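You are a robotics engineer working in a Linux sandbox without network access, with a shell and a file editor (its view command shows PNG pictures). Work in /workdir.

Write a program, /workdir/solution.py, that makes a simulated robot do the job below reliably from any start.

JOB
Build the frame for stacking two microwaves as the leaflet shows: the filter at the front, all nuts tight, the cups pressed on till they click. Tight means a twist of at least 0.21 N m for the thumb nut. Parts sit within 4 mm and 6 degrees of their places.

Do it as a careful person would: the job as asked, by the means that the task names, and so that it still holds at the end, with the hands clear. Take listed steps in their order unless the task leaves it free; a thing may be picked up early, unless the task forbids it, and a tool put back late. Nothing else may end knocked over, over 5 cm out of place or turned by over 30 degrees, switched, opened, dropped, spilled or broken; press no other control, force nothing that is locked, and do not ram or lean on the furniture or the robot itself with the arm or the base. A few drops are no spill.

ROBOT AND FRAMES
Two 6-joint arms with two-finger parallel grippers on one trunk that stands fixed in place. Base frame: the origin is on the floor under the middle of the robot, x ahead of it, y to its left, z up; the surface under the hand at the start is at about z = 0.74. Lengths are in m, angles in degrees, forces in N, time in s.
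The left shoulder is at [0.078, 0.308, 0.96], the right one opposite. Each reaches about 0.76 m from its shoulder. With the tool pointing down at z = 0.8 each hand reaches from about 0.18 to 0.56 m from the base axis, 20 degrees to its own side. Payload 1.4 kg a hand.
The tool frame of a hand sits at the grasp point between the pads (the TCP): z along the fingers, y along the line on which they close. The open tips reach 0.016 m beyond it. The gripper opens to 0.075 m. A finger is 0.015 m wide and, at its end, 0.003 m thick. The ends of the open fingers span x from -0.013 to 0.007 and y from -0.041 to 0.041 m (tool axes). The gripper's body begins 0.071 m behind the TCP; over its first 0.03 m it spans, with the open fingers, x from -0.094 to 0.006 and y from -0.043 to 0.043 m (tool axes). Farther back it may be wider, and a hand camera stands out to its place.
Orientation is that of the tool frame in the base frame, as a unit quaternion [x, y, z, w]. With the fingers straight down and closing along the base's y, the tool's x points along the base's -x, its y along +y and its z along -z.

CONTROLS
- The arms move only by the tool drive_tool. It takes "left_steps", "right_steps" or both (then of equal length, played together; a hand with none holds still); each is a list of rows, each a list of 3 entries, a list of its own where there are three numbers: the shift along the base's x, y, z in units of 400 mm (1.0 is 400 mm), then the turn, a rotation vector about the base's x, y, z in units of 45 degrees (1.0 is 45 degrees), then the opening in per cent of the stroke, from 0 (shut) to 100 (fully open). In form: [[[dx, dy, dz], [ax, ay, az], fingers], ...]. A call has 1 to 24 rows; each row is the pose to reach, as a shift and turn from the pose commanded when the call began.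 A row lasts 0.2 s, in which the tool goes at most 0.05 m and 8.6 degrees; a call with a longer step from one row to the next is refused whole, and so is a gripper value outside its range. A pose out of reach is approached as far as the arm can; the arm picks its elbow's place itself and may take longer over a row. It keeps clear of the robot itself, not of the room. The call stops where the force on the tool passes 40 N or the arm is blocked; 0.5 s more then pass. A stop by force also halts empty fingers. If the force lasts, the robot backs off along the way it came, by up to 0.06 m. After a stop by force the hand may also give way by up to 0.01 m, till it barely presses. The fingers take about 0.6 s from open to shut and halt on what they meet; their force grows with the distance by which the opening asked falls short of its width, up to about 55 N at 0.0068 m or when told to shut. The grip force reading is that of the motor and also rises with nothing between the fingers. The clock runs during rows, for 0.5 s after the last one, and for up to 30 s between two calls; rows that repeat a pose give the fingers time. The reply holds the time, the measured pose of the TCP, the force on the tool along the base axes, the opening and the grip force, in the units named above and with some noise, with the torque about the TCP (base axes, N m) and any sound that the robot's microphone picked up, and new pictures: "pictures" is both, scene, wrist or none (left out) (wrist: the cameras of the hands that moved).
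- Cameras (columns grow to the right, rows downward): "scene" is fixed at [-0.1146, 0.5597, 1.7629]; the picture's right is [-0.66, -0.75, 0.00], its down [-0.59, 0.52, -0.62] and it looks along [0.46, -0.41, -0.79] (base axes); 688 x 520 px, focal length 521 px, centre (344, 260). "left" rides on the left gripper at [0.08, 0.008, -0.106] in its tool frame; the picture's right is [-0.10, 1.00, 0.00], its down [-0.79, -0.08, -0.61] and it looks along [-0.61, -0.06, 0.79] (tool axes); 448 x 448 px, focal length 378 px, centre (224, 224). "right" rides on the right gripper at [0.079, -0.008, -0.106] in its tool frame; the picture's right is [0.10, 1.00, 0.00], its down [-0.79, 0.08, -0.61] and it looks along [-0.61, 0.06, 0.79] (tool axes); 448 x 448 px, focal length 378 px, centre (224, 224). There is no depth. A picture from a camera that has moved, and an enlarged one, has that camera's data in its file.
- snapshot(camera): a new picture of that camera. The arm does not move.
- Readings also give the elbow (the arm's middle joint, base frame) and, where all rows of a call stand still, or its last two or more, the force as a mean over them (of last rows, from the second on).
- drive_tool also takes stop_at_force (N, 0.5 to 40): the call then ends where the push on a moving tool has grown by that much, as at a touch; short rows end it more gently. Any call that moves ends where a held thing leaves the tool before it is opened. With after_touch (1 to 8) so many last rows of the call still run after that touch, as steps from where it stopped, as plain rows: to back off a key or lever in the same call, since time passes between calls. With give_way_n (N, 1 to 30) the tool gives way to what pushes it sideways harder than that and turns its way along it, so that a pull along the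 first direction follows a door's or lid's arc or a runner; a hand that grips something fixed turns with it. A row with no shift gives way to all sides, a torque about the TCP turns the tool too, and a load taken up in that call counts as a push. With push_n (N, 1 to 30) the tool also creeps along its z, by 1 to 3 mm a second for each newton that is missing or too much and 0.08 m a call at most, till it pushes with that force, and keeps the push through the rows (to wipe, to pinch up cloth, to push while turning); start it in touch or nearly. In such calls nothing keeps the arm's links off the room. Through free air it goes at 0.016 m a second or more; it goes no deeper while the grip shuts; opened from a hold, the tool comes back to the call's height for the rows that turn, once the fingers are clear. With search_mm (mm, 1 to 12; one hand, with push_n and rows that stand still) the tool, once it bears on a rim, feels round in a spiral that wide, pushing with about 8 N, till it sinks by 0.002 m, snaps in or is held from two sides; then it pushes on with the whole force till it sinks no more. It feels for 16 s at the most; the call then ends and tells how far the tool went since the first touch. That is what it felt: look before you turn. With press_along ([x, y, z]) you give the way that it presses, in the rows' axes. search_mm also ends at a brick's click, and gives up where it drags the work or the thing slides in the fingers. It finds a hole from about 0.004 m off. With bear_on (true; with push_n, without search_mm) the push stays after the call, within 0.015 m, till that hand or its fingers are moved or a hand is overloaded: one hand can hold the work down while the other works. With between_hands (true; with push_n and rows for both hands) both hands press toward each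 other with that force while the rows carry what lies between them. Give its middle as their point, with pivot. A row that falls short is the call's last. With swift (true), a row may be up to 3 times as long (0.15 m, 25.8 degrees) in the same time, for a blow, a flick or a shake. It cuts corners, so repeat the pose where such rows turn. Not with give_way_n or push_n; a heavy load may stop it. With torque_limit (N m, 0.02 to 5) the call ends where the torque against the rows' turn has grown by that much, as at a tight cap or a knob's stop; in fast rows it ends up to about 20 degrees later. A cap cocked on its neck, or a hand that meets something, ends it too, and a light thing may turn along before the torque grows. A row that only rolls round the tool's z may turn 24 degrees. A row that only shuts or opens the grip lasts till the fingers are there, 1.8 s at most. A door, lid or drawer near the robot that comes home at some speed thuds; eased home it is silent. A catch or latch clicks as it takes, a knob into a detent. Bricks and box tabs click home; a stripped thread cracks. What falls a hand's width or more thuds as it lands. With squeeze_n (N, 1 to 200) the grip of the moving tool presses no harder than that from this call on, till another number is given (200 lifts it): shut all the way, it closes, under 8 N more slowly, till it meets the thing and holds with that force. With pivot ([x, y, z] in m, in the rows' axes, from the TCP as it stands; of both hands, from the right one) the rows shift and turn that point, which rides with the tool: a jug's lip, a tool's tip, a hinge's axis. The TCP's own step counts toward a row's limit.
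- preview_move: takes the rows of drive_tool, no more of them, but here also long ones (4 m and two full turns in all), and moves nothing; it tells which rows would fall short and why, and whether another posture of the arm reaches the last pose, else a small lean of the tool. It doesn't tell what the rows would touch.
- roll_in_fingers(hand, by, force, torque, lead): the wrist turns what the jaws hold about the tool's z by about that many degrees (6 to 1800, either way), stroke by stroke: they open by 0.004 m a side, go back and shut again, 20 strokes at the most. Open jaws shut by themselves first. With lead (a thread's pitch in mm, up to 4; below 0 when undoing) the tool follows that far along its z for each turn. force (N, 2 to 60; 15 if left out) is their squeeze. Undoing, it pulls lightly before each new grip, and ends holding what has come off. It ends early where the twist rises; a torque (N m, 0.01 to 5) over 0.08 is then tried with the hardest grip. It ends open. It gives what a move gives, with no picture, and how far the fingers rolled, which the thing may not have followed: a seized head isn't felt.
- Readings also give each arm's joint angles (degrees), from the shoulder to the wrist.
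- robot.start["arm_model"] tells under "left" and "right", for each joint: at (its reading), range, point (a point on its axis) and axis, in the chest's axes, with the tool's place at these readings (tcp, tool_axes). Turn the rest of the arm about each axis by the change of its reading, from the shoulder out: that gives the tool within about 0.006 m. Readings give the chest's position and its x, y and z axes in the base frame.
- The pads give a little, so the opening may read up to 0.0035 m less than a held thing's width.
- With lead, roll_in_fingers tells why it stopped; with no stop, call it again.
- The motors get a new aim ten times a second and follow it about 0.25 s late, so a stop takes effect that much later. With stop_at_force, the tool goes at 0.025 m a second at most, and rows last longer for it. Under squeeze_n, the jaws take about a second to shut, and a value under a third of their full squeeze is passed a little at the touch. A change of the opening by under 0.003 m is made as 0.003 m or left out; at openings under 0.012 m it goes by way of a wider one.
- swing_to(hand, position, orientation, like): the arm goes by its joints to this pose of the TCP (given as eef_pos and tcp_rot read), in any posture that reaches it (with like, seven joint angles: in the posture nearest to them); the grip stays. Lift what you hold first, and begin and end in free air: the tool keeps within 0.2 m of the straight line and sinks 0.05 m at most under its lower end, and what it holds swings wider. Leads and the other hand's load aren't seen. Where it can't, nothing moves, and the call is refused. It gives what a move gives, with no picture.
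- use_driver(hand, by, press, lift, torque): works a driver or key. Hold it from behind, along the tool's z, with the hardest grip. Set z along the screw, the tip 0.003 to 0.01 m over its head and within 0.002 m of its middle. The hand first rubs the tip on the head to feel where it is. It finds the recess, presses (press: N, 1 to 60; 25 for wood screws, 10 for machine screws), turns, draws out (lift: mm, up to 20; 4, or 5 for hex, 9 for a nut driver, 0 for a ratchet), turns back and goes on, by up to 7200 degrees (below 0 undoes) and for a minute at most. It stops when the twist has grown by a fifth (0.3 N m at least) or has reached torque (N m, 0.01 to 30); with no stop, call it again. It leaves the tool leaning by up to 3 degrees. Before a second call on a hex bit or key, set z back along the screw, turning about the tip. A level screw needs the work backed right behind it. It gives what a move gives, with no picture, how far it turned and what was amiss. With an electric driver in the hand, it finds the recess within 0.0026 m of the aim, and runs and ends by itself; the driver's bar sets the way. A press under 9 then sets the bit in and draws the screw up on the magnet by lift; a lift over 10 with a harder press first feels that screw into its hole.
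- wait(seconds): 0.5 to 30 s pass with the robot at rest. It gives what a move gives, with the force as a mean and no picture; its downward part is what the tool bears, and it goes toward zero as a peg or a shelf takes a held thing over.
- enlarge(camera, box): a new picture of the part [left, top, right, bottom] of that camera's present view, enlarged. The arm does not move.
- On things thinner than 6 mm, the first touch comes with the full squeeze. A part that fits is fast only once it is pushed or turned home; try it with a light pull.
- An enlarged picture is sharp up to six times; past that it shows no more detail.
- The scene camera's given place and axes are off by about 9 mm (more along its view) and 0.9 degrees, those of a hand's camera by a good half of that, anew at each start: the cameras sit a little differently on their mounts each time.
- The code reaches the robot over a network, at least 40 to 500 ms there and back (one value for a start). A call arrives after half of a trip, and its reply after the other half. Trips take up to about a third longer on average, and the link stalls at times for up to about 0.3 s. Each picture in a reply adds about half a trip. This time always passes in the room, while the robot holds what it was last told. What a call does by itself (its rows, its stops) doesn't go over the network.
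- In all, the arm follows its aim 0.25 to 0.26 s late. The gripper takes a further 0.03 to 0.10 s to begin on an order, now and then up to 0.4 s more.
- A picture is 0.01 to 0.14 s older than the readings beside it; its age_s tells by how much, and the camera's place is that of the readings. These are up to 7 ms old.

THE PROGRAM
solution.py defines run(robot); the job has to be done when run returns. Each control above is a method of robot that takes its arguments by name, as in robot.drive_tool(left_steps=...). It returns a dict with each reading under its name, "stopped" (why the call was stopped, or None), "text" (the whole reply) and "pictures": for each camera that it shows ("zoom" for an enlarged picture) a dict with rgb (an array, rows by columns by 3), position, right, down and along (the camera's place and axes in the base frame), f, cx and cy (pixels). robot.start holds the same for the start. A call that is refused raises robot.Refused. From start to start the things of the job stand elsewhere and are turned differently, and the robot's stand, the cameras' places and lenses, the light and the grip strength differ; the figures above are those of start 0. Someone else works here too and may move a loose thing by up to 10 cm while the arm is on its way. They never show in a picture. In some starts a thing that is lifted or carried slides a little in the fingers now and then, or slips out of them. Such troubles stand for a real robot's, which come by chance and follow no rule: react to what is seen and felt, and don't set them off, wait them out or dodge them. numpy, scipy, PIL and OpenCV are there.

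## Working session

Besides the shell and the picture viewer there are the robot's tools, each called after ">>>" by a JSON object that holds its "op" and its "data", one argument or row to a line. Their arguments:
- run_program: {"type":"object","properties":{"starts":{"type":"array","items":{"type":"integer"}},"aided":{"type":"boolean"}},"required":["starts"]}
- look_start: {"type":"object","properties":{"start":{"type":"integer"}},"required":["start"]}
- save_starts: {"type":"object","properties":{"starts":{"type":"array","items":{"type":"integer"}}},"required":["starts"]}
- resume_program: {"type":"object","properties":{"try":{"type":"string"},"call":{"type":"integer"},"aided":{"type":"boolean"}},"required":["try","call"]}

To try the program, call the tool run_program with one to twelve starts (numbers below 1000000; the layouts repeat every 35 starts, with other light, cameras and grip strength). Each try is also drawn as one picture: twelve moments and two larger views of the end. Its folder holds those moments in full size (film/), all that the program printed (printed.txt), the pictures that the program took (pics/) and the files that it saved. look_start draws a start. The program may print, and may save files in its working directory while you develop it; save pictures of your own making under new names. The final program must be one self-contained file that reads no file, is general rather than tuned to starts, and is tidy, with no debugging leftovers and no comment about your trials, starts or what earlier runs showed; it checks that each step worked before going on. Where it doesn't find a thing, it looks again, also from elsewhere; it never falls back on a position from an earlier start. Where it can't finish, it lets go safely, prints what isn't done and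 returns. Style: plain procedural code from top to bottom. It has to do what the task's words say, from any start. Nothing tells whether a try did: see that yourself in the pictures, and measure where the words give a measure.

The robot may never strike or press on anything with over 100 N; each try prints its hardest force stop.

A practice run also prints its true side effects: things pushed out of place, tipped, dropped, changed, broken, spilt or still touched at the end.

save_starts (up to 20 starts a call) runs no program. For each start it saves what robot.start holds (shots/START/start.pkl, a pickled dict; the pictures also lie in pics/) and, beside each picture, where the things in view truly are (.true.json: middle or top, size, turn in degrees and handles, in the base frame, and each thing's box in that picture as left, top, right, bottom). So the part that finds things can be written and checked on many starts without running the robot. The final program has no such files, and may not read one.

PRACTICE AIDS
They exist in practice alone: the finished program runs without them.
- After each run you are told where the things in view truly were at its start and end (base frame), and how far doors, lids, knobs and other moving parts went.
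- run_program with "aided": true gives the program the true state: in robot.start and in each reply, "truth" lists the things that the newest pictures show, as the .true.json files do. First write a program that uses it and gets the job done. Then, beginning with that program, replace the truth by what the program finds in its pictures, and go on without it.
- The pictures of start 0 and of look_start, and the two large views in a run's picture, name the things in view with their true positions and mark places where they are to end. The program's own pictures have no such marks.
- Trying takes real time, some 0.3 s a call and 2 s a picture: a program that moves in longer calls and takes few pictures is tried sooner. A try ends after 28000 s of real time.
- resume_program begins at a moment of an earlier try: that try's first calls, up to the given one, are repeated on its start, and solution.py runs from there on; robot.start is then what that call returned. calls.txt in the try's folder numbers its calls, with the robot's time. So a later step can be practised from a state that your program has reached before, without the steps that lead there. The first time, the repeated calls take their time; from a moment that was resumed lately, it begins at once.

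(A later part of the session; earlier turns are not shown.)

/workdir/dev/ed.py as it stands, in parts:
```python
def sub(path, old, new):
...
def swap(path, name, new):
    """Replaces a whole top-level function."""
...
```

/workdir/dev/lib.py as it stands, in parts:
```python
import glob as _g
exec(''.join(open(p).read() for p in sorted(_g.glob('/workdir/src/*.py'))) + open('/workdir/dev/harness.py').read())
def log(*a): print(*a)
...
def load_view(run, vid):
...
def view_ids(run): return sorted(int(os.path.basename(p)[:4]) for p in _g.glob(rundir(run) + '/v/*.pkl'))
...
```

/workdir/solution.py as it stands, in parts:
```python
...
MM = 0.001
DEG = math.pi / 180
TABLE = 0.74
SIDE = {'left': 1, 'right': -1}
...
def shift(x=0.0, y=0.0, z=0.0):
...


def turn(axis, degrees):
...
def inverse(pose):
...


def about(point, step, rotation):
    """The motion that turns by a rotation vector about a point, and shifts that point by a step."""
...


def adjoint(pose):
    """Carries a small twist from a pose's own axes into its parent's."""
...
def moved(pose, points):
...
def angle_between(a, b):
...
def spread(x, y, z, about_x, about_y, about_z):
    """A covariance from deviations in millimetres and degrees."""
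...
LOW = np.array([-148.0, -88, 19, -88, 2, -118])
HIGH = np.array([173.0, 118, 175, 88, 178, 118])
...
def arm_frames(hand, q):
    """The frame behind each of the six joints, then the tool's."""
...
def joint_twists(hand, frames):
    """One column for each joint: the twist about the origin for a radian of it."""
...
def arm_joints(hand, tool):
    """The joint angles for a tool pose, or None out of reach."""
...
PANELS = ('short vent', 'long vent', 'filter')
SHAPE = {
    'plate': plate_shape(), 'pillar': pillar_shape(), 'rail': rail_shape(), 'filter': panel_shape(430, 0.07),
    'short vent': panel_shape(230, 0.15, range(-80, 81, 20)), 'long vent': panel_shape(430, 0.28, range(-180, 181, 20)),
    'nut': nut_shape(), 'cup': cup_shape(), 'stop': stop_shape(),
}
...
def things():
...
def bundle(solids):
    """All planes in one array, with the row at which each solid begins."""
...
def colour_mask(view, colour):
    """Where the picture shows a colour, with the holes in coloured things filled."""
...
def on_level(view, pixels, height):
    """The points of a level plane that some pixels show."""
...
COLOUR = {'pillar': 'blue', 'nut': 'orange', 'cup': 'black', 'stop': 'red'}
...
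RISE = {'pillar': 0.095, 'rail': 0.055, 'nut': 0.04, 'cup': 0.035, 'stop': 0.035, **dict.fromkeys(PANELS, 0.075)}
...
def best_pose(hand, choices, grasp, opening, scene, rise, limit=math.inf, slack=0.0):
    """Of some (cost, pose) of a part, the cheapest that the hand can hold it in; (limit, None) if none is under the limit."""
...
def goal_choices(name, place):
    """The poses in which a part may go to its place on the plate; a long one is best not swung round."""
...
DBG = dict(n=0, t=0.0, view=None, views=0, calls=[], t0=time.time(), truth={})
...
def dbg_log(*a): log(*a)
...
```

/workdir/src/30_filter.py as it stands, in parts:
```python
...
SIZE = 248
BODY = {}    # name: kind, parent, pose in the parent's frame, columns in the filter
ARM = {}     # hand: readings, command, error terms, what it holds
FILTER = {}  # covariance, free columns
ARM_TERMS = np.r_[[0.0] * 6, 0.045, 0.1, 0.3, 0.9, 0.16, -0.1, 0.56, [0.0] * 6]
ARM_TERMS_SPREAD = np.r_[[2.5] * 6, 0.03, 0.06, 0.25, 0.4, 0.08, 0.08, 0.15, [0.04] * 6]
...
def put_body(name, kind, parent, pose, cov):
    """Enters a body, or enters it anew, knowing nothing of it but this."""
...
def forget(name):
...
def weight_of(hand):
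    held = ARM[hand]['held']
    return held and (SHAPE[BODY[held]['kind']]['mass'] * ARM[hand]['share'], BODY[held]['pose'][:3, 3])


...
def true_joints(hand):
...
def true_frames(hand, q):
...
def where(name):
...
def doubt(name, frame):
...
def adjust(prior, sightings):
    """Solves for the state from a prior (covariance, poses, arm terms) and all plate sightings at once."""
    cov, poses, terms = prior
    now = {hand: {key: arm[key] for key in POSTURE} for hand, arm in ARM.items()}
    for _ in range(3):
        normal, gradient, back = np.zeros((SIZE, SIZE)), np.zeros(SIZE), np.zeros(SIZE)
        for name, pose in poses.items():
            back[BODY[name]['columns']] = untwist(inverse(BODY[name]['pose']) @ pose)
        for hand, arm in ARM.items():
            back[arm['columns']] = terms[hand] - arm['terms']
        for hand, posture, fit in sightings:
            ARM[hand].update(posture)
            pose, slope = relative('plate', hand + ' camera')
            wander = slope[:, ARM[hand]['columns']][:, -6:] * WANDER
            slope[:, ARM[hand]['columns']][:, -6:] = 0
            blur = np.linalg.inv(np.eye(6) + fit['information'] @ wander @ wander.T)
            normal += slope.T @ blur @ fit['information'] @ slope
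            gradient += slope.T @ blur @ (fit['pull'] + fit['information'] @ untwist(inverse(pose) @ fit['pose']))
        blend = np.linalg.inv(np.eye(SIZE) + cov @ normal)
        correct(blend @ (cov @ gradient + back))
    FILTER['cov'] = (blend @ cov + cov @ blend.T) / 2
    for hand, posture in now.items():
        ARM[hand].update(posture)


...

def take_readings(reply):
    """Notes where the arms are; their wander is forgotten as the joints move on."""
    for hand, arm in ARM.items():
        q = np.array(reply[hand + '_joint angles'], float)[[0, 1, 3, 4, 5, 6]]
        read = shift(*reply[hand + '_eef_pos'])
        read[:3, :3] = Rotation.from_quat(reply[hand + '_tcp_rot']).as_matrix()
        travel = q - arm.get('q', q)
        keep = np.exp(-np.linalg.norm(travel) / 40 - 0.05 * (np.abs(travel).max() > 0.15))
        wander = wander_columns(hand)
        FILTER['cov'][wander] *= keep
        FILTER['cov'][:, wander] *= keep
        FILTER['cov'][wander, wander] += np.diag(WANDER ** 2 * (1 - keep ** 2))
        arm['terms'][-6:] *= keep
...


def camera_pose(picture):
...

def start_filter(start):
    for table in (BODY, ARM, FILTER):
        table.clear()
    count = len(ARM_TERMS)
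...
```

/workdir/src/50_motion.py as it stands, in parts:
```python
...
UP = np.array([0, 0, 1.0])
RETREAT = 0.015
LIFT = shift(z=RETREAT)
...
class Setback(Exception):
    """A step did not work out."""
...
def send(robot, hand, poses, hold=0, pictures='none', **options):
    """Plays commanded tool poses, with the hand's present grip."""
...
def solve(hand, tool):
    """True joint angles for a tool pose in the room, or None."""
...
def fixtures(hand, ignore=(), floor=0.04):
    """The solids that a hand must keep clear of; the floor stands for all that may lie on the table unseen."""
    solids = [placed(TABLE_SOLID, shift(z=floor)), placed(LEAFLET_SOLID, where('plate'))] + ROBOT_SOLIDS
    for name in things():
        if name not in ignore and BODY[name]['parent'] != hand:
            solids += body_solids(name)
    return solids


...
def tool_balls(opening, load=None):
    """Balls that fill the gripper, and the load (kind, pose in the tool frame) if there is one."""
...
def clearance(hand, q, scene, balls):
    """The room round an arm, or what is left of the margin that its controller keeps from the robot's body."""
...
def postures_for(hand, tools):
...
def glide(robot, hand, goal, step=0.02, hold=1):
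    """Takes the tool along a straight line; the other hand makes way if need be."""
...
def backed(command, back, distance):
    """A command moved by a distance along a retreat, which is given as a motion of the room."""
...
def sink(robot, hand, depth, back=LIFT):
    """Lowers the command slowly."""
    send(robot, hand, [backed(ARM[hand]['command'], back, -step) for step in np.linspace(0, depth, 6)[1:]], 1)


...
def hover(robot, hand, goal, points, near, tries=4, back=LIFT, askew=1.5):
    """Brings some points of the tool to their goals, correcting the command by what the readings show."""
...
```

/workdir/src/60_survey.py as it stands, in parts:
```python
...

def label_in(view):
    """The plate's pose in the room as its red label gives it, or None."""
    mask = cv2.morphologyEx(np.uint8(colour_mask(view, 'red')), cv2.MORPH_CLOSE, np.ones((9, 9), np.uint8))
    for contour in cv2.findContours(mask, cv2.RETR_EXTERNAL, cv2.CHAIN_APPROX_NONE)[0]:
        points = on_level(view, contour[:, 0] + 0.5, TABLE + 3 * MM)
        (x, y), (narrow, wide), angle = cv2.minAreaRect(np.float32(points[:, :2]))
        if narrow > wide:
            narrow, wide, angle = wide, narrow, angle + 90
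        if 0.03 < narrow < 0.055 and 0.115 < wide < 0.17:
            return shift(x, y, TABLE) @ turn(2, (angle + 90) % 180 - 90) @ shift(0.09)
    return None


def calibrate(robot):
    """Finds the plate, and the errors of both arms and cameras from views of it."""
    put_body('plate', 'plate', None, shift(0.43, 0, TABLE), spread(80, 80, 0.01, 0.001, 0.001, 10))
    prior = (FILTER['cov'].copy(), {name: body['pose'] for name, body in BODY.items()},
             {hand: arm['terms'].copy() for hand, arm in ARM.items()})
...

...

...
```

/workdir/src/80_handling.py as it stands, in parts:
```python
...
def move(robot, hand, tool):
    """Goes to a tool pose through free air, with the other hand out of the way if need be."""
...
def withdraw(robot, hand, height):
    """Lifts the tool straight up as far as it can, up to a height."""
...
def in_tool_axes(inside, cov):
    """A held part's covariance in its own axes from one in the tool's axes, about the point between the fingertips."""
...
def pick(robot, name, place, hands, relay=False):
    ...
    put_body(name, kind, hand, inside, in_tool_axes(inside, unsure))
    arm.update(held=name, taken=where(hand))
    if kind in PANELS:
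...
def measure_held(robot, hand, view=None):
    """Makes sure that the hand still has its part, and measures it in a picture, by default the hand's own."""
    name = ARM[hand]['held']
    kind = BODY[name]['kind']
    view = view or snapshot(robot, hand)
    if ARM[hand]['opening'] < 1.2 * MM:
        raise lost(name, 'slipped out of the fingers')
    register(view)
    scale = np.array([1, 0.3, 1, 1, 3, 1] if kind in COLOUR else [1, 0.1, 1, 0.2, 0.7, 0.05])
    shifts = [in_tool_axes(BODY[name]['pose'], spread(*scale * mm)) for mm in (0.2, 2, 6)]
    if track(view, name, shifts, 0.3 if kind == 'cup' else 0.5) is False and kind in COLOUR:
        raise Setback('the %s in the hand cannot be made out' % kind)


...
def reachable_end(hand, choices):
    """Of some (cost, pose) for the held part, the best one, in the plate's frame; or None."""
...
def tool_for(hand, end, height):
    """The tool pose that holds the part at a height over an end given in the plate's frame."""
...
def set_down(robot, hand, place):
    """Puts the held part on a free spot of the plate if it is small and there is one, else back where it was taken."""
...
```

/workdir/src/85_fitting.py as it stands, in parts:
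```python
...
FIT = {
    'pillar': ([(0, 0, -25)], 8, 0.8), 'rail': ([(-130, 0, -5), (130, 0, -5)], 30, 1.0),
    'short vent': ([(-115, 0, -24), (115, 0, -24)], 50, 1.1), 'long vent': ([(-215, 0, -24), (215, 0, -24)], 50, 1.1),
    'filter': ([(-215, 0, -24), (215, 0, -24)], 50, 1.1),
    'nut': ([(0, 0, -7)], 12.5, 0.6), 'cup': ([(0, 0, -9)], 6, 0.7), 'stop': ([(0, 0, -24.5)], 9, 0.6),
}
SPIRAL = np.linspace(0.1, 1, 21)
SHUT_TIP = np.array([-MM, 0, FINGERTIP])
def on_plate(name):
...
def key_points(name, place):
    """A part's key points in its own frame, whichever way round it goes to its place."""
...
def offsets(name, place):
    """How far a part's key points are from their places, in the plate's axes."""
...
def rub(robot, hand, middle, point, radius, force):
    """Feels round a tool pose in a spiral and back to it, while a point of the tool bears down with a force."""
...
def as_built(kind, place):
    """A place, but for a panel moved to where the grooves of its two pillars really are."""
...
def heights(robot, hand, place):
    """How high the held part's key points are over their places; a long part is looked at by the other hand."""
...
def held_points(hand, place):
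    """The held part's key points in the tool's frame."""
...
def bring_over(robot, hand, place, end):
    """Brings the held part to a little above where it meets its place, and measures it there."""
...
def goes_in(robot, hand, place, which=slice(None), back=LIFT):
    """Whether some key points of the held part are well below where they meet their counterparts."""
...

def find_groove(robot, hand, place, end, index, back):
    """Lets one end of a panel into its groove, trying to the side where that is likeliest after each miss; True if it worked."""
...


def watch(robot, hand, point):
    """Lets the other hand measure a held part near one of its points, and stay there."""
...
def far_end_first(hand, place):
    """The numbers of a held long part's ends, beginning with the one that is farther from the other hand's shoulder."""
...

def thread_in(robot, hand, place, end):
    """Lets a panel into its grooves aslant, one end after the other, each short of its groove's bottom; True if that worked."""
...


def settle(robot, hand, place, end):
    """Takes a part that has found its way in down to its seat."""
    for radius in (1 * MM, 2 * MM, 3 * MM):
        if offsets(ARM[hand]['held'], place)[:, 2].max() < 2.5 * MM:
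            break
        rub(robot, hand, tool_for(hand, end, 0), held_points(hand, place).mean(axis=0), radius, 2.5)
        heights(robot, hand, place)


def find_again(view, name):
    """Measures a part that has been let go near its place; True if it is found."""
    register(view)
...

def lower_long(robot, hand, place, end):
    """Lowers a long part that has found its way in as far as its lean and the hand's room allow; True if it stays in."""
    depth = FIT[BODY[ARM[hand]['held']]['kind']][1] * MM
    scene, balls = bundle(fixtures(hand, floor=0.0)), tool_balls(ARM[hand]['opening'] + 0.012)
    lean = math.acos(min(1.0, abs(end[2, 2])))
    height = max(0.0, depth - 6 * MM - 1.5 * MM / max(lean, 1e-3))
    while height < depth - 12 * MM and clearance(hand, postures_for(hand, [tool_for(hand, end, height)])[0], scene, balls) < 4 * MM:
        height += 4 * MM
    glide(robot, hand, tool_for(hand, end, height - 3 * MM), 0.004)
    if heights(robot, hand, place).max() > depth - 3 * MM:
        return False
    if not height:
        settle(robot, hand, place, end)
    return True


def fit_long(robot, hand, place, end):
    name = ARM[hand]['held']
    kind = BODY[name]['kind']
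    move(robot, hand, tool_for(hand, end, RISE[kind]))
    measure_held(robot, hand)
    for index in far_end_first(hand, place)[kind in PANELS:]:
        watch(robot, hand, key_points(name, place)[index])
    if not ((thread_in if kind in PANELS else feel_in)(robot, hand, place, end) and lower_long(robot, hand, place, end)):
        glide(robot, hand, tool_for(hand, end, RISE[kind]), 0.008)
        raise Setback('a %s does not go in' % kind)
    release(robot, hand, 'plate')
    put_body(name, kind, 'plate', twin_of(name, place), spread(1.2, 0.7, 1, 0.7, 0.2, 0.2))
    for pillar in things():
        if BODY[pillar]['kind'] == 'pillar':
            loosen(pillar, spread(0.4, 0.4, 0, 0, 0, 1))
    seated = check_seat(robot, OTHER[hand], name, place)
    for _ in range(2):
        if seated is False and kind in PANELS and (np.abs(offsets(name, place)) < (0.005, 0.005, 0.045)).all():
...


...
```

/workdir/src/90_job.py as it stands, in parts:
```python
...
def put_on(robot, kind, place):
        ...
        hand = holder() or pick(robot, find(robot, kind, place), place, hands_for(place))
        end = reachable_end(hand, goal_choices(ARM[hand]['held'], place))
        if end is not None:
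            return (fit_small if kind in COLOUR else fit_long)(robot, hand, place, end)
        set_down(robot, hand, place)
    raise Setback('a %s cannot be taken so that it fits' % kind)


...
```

```bash
cd /workdir; cp -r src /tmp/src_047; cat > /tmp/e.py <<'E'
import sys; sys.path.insert(0, '/workdir/dev')
from ed import *
F = '85_fitting.py'
swap(F, 'find_groove', '''
def steer(robot, hand, place, aim, index, aside):
    """Turns only the wrist, whose joints stick least, till an end of a panel is so far aside of its groove or drops into it."""
    arm = ARM[hand]
    name, axes = arm['held'], (where('plate') @ place)[:3, :3]
    for _ in range(6):
        points = moved(where(name), key_points(name, place))
        off = (points - moved(where('plate') @ aim, key_points(name, place))) @ axes[:, 1]
        error = aside - off[index]
        dbg_log('   steer', (off / MM).round(1), (offsets(name, place)[:, 2] / MM).round(1))  #dbg
        if abs(error) < 0.6 * MM or offsets(name, place)[index, 2] < GROOVE - 2.5 * MM:
            break
        wanted = np.zeros((2, 3))
        wanted[:, 1] = np.clip(np.clip(off, -MM, MM) - off, -2 * MM, 2 * MM)
        wanted[index, 1] = math.copysign(np.clip(abs(error), 1.3 * MM, 2.5 * MM), error)
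        twists = joint_twists(hand, true_frames(hand, true_joints(hand))).T[3:] * DEG
        rates = np.hstack([(twists[:, :3] + np.cross(twists[:, 3:], point)) @ axes * (0.4, 1, 0.4) for point in points])
        step = np.r_[0, 0, 0, np.linalg.solve(rates @ rates.T + np.eye(3) * (0.5 * MM) ** 2, rates @ wanted.ravel())]
        send(robot, hand, [arm_frames(hand, np.clip(arm_joints(hand, arm['command']) + step, LOW, HIGH))[6]], 1)
    return off[index]


def find_groove(robot, hand, place, aim, index, back):
    """Lets one end of a panel down into its groove, sliding it to and fro on the pillar if it misses; True if that worked."""
    name = ARM[hand]['held']
    if offsets(name, place)[index, 2] > GROOVE + 6 * MM:
        sink(robot, hand, offsets(name, place)[index, 2] - GROOVE - 4 * MM, back)
    off = steer(robot, hand, place, aim, index, 0.0)
    sink(robot, hand, max(0.0, offsets(name, place)[index, 2] - GROOVE + 6 * MM), back)
    for aside in (1.5, 2.5, 3.5, 4.5):
        if goes_in(robot, hand, place, index, back):
            return True
        point = key_points(name, place)[index]
        off = (moved(on_plate(name), point) - moved(aim, point)) @ place[:3, 1]
        steer(robot, hand, place, aim, index, -math.copysign(aside * MM, off))
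        sink(robot, hand, 1.5 * MM, back)
    return goes_in(robot, hand, place, index, back)
'''.replace('''    return off[index]
''', '').replace('off = steer(', 'steer(').replace('''            break
        wanted''', '''            return
        wanted'''))
swap(F, 'thread_in', '''
def wedge_depth(end):
    """How far a panel that leans as in this pose goes into its grooves before it wedges."""
    return 4 * MM + 1.3 * MM / max(math.acos(min(1.0, abs(end[2, 2]))), 1e-3)


def thread_in(robot, hand, place, end):
    """Lets a panel into its grooves aslant: the far end short of its groove's bottom, then home, then the other end."""
    name = ARM[hand]['held']
    kind, points, deep = BODY[name]['kind'], key_points(name, place), min(12 * MM, wedge_depth(end))
    first, second = far_end_first(hand, place)
    watch(robot, hand, points[first])
    aim = as_built(kind, place) @ inverse(place) @ end
    low, high = moved(aim, points[[first, second]])
    toward = (low - high) / np.linalg.norm(low - high)
    rocking = np.cross(UP, toward) / np.linalg.norm(low - high)
    slanted = about(low, -2.2 * MM * toward, rocking * (deep + 5 * MM)) @ aim
    bring_over(robot, hand, place, slanted)
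    hover(robot, hand, tool_for(hand, slanted, GROOVE + 6 * MM), [held_points(hand, place)[first]], 1.6 * MM, askew=0.7)
    if not find_groove(robot, hand, place, aim, first, LIFT):
        return False
    sink(robot, hand, max(0.0, offsets(name, place)[first, 2] - GROOVE + deep))
    watch(robot, hand, points[second])
    aim, axes = as_built(kind, place) @ inverse(place) @ end, where('plate')[:3, :3]
    for _ in range(4):
        short = (moved(aim, points[second]) - moved(on_plate(name), points[second])) @ toward
        dbg_log('   short %.1f' % (short / MM))  #dbg
        if short > -0.3 * MM:
            sink(robot, hand, np.clip(short + MM, 1.5 * MM, 4 * MM), shift(*-RETREAT * axes @ toward))
    hinge = about(moved(where(name), points[first]), np.zeros(3), RETREAT * axes @ rocking)
    return find_groove(robot, hand, place, aim, second, hinge) and offsets(name, place)[first, 2] < GROOVE - 3 * MM
''')
sub(F, "SPIRAL = np", "GROOVE = 50 * MM\nSPIRAL = np")
swap(F, 'settle', '''
def settle(robot, hand, place, end):
    """Takes a part that has found its way in down to its seat, working it away from where it catches."""
    name, aside = ARM[hand]['held'], np.zeros(3)
    for radius in (1 * MM, 2 * MM, 3 * MM):
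        if offsets(name, place)[:, 2].max() < 2.5 * MM:
            break
        aside = np.clip(aside - 2 * offsets(name, place).mean(axis=0) * (1, 1, 0), -2 * radius, 2 * radius)
        rub(robot, hand, tool_for(hand, shift(*aside) @ end, 0), held_points(hand, place).mean(axis=0), radius, 2.5)
        heights(robot, hand, place)
''')
swap(F, 'lower_long', '''
def lower_long(robot, hand, place, end):
    """Lowers a long part that has found its way in as far as its lean and the hand's room allow."""
    name = ARM[hand]['held']
    depth = FIT[BODY[name]['kind']][1] * MM
    scene, balls = bundle(fixtures(hand, floor=0.0)), tool_balls(ARM[hand]['opening'] + 0.012)
    height = max(0.0, depth - wedge_depth(end) - 3 * MM)
    while height < depth - 12 * MM and clearance(hand, postures_for(hand, [tool_for(hand, end, height)])[0], scene, balls) < 4 * MM:
        height += 4 * MM
    sink(robot, hand, offsets(name, place)[:, 2].mean() - height + 3 * MM)
    heights(robot, hand, place)
    if not height:
        settle(robot, hand, place, end)


def straighten(robot, hand, place):
    """Stands a panel that has turned in the fingers on the plate beside its place, so that it turns back."""
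    arm = ARM[hand]
    name, planned = arm['held'], arm['planned']
    inward = -0.05 * place[:3, 3] * (1, 1, 0) / np.linalg.norm(place[:2, 3])
    spot = shift(*inward) @ shift(-0.015 * (BODY[name]['kind'] == 'short vent')) @ place
    end = best_pose(hand, goal_choices(name, spot), inverse(planned), 0.01, bundle(fixtures(hand, floor=0.0)), 0.1, slack=1.0)[1]
    if end is None:
        raise Setback('a %s cannot be straightened' % BODY[name]['kind'])
    tool = end @ inverse(planned)
    droop = where('plate')[2, 3] + 3 * MM - moved(tool @ BODY[name]['pose'], SHAPE[BODY[name]['kind']]['corners'])[:, 2].min()
    move(robot, hand, shift(z=droop + 0.06) @ tool)
    glide(robot, hand, shift(z=max(droop, 0.0) + 0.01) @ tool, 0.008)
    glide(robot, hand, shift(z=-0.012) @ tool, 0.003)
    put_body(name, BODY[name]['kind'], hand, planned, in_tool_axes(planned, spread(5, 0.5, 4, 1, 4, 0.5)))
    withdraw(robot, hand, 0.08)
    measure_held(robot, hand)
''')
sub(F, '''    if not ((thread_in if kind in PANELS else feel_in)(robot, hand, place, end) and lower_long(robot, hand, place, end)):
        glide(robot, hand, tool_for(hand, end, RISE[kind]), 0.008)
        raise Setback('a %s does not go in' % kind)
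''', '''    if not (thread_in if kind in PANELS else feel_in)(robot, hand, place, end):
        withdraw(robot, hand, RISE[kind] - offsets(name, place)[:, 2].min())
        raise Setback('a %s does not go in' % kind)
    lower_long(robot, hand, place, end)
''')
sub('80_handling.py', "arm.update(held=name, taken=where(hand))", "arm.update(held=name, taken=where(hand), planned=inside)")
sub('50_motion.py', '''    """Lowers the command slowly."""
    send(robot, hand, [backed(ARM[hand]['command'], back, -step) for step in np.linspace(0, depth, 6)[1:]], 1)''',
'''    """Lowers the command slowly, or moves it against another retreat."""
    steps = np.linspace(0, depth, min(5, int(abs(depth) / MM) + 1) + int(abs(depth) / 0.008) + 1)[1:]
    send(robot, hand, [backed(ARM[hand]['command'], back, -step) for step in steps], 1)''')
sub('90_job.py', '''        end = reachable_end(hand, goal_choices(ARM[hand]['held'], place))
        if end is not None:
            return (fit_small if kind in COLOUR else fit_long)(robot, hand, place, end)
        set_down(robot, hand, place)
''', '''        name = ARM[hand]['held']
        end = reachable_end(hand, goal_choices(name, place))
        if kind in PANELS and (end is None or angle_between(BODY[name]['pose'], ARM[hand]['planned']) > 12):
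            straighten(robot, hand, place)
            end = reachable_end(hand, goal_choices(name, place))
        if end is not None:
            return (fit_small if kind in COLOUR else fit_long)(robot, hand, place, end)
        if kind not in PANELS:
            set_down(robot, hand, place)
''')

# calibration: a surer label, and a clean new start
S = '60_survey.py'
swap(S, 'label_in', '''
def label_in(view):
    """The plate's pose in the room as its red label gives it, or None."""
    mask = cv2.morphologyEx(np.uint8(colour_mask(view, 'red')), cv2.MORPH_CLOSE, np.ones((9, 9), np.uint8))
    for contour in cv2.findContours(mask, cv2.RETR_EXTERNAL, cv2.CHAIN_APPROX_NONE)[0]:
        points = on_level(view, contour[:, 0] + 0.5, TABLE + 3 * MM)
        (x, y), (narrow, wide), angle = cv2.minAreaRect(np.float32(points[:, :2]))
        if narrow > wide:
            narrow, wide, angle = wide, narrow, angle + 90
        pose = shift(x, y, TABLE) @ turn(2, (angle + 90) % 180 - 90) @ shift(0.09)
        near = np.linalg.norm((pose - where('plate'))[:2, 3]) < 0.06 + 3 * math.sqrt(doubt('plate', None)[0, 0])
        if 0.03 < narrow < 0.055 and 0.115 < wide < 0.17 and near and cv2.contourArea(contour) > 3000:
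            return pose
    return None
''')
swap('30_filter.py', 'start_filter', '''
def reset_filter(start):
    """Enters what is known before any picture has been studied: the usual errors of the arms and the cameras' mounts."""
    BODY.clear()
    count = len(ARM_TERMS)
    FILTER.update(cov=np.zeros((SIZE, SIZE)), free=[slice(i - 6, i) for i in range(SIZE, 2 * count, -6)])
    for hand, columns in zip(SIDE, (slice(0, count), slice(count, 2 * count))):
        FILTER['cov'][columns, columns] = np.diag(ARM_TERMS_SPREAD ** 2)
        ARM.setdefault(hand, {}).update(columns=columns, terms=ARM_TERMS.copy())
        foot = shift(0.06, 0.3 * SIDE[hand], 0.96)
        to_foot = adjoint(foot)
        put_body(hand + ' base', None, None, foot @ turn(1, -0.9) @ inverse(foot),
                 to_foot @ spread(3, 3, 5, 0.5, 0.4, 0.3) @ to_foot.T)
        mount = inverse(tool_reading(start, hand)) @ camera_pose(start['pictures'][hand])
        put_body(hand + ' camera', None, hand, mount, spread(3, 3, 7, 0.6, 0.6, 0.6))
    put_body('plate', 'plate', None, shift(0.43, 0, TABLE), spread(80, 80, 0.01, 0.001, 0.001, 10))


def start_filter(start):
    for hand in SIDE:
        ARM[hand] = dict(command=tool_reading(start, hand), synced=False, grip=100.0, held=None, swung=0.0,
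                         margin=0.008, berth=0.02)
    reset_filter(start)
    take_readings(start)
'''.replace('ARM.setdefault(hand, {}).update', 'ARM[hand].update'))
sub('30_filter.py', '''        read = shift(*reply[hand + '_eef_pos'])
        read[:3, :3] = Rotation.from_quat(reply[hand + '_tcp_rot']).as_matrix()
        travel''', '''        read = tool_reading(reply, hand)
        travel''')
sub('30_filter.py', '''def take_readings(reply):''', '''def tool_reading(reply, hand):
    pose = shift(*reply[hand + '_eef_pos'])
    pose[:3, :3] = Rotation.from_quat(reply[hand + '_tcp_rot']).as_matrix()
    return pose


def take_readings(reply):''')
sub('30_filter.py', " * ARM[hand]['share']", "")
sub(S, '''    put_body('plate', 'plate', None, shift(0.43, 0, TABLE), spread(80, 80, 0.01, 0.001, 0.001, 10))
''', '')
sub('90_job.py', '''            for name in things():
                forget(name)
''', '''            reset_filter(robot.start)
''')
E
python3 /tmp/e.py; grep -n "share'\]" src/*; cat dev/one.py; cat > dev/panels.py <<'E'
_checkpoint = checkpoint
def checkpoint(robot, tag):
    _checkpoint(robot, tag)
    if int(tag.split()[0]) >= 11: raise RuntimeError('enough')
DBG['max_setbacks'] = 5
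E
python3 dev/build.py dev panels; python3 -m pyflakes solution.py 2>/dev/null | head
python3 - <<'E'
exec(open('/workdir/dev/lib.py').read())
for d in sorted(_g.glob('/workdir/runs/04[67]*')):
    r = os.path.basename(d); out = []
    for i in view_ids(r)[:11]:
        v = load_view(r, i)
        if i > 27: break
        if i in (view_ids(r)[0], view_ids(r)[9]):
            mask = cv2.morphologyEx(np.uint8(colour_mask(v, 'red')), cv2.MORPH_CLOSE, np.ones((9, 9), np.uint8))
            out.append((i, sorted(int(cv2.contourArea(c)) for c in cv2.findContours(mask, cv2.RETR_EXTERNAL, cv2.CHAIN_APPROX_NONE)[0])[-2:], label_in(v) is not None))
    print(r, out)
E
```

```text
# stop after some steps
DBG['max_setbacks'] = 3
_install = install
def install(robot, kind, place):
    DBG['done'] = DBG.get('done', 0) + 1
    if DBG['done'] > 1: raise RuntimeError('enough')
    _install(robot, kind, place); log('STEP DONE', kind)
2625 lines
046_start35 [(5, [4616], True), (24, [4887], True)]
046_start36 [(5, [5492], True), (24, [5864], True)]
046_start37 [(5, [333, 6121], True), (24, [6283], True)]
046_start39 [(5, [5608], True), (24, [4909], True)]
046_start41 [(5, [6274], True), (24, [5732], True)]
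046_start44 [(5, [5231], True), (24, [5256], True)]
047_start35 [(5, [4598], True), (24, [4896], True)]
047_start37 [(5, [328, 6103], True), (24, [6274], True)]
047_start38 [(7, [5296], True), (26, [441, 6182], False)]
047_start39 [(5, [5608], True), (24, [4905], True)]
047_start40 [(5, [48, 6475], True), (24, [538, 5792], True)]
047_start41 [(5, [6274], True), (24, [5757], True)]
047_start42 [(5, [180, 7674], True), (24, [6099], True)]
047_start44 [(5, [5250], True), (24, [5248], True)]
```

```bash
cd /workdir && wc -l solution.py src/*.py && ls runs | tail -12 && free -m && df -h . | tail -1
```

```text
  2625 solution.py
   165 src/10_geometry.py
   189 src/20_shapes.py
   206 src/30_filter.py
   269 src/40_vision.py
   185 src/45_discover.py
   340 src/50_motion.py
   131 src/60_survey.py
   129 src/70_grasps.py
   279 src/80_handling.py
   396 src/85_fitting.py
    95 src/87_nuts.py
    17 src/88_cups.py
   146 src/90_job.py
  5172 total
046_start37
046_start39
046_start41
046_start44
047_start35
047_start37
047_start38
047_start39
047_start40
047_start41
047_start42
047_start44
               total        used        free      shared  buff/cache   available
Mem:            3984         389        3235          13         616        3595
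Swap:              0           0           0
/dev/vda        252G  6.8G   75G   9% /
```

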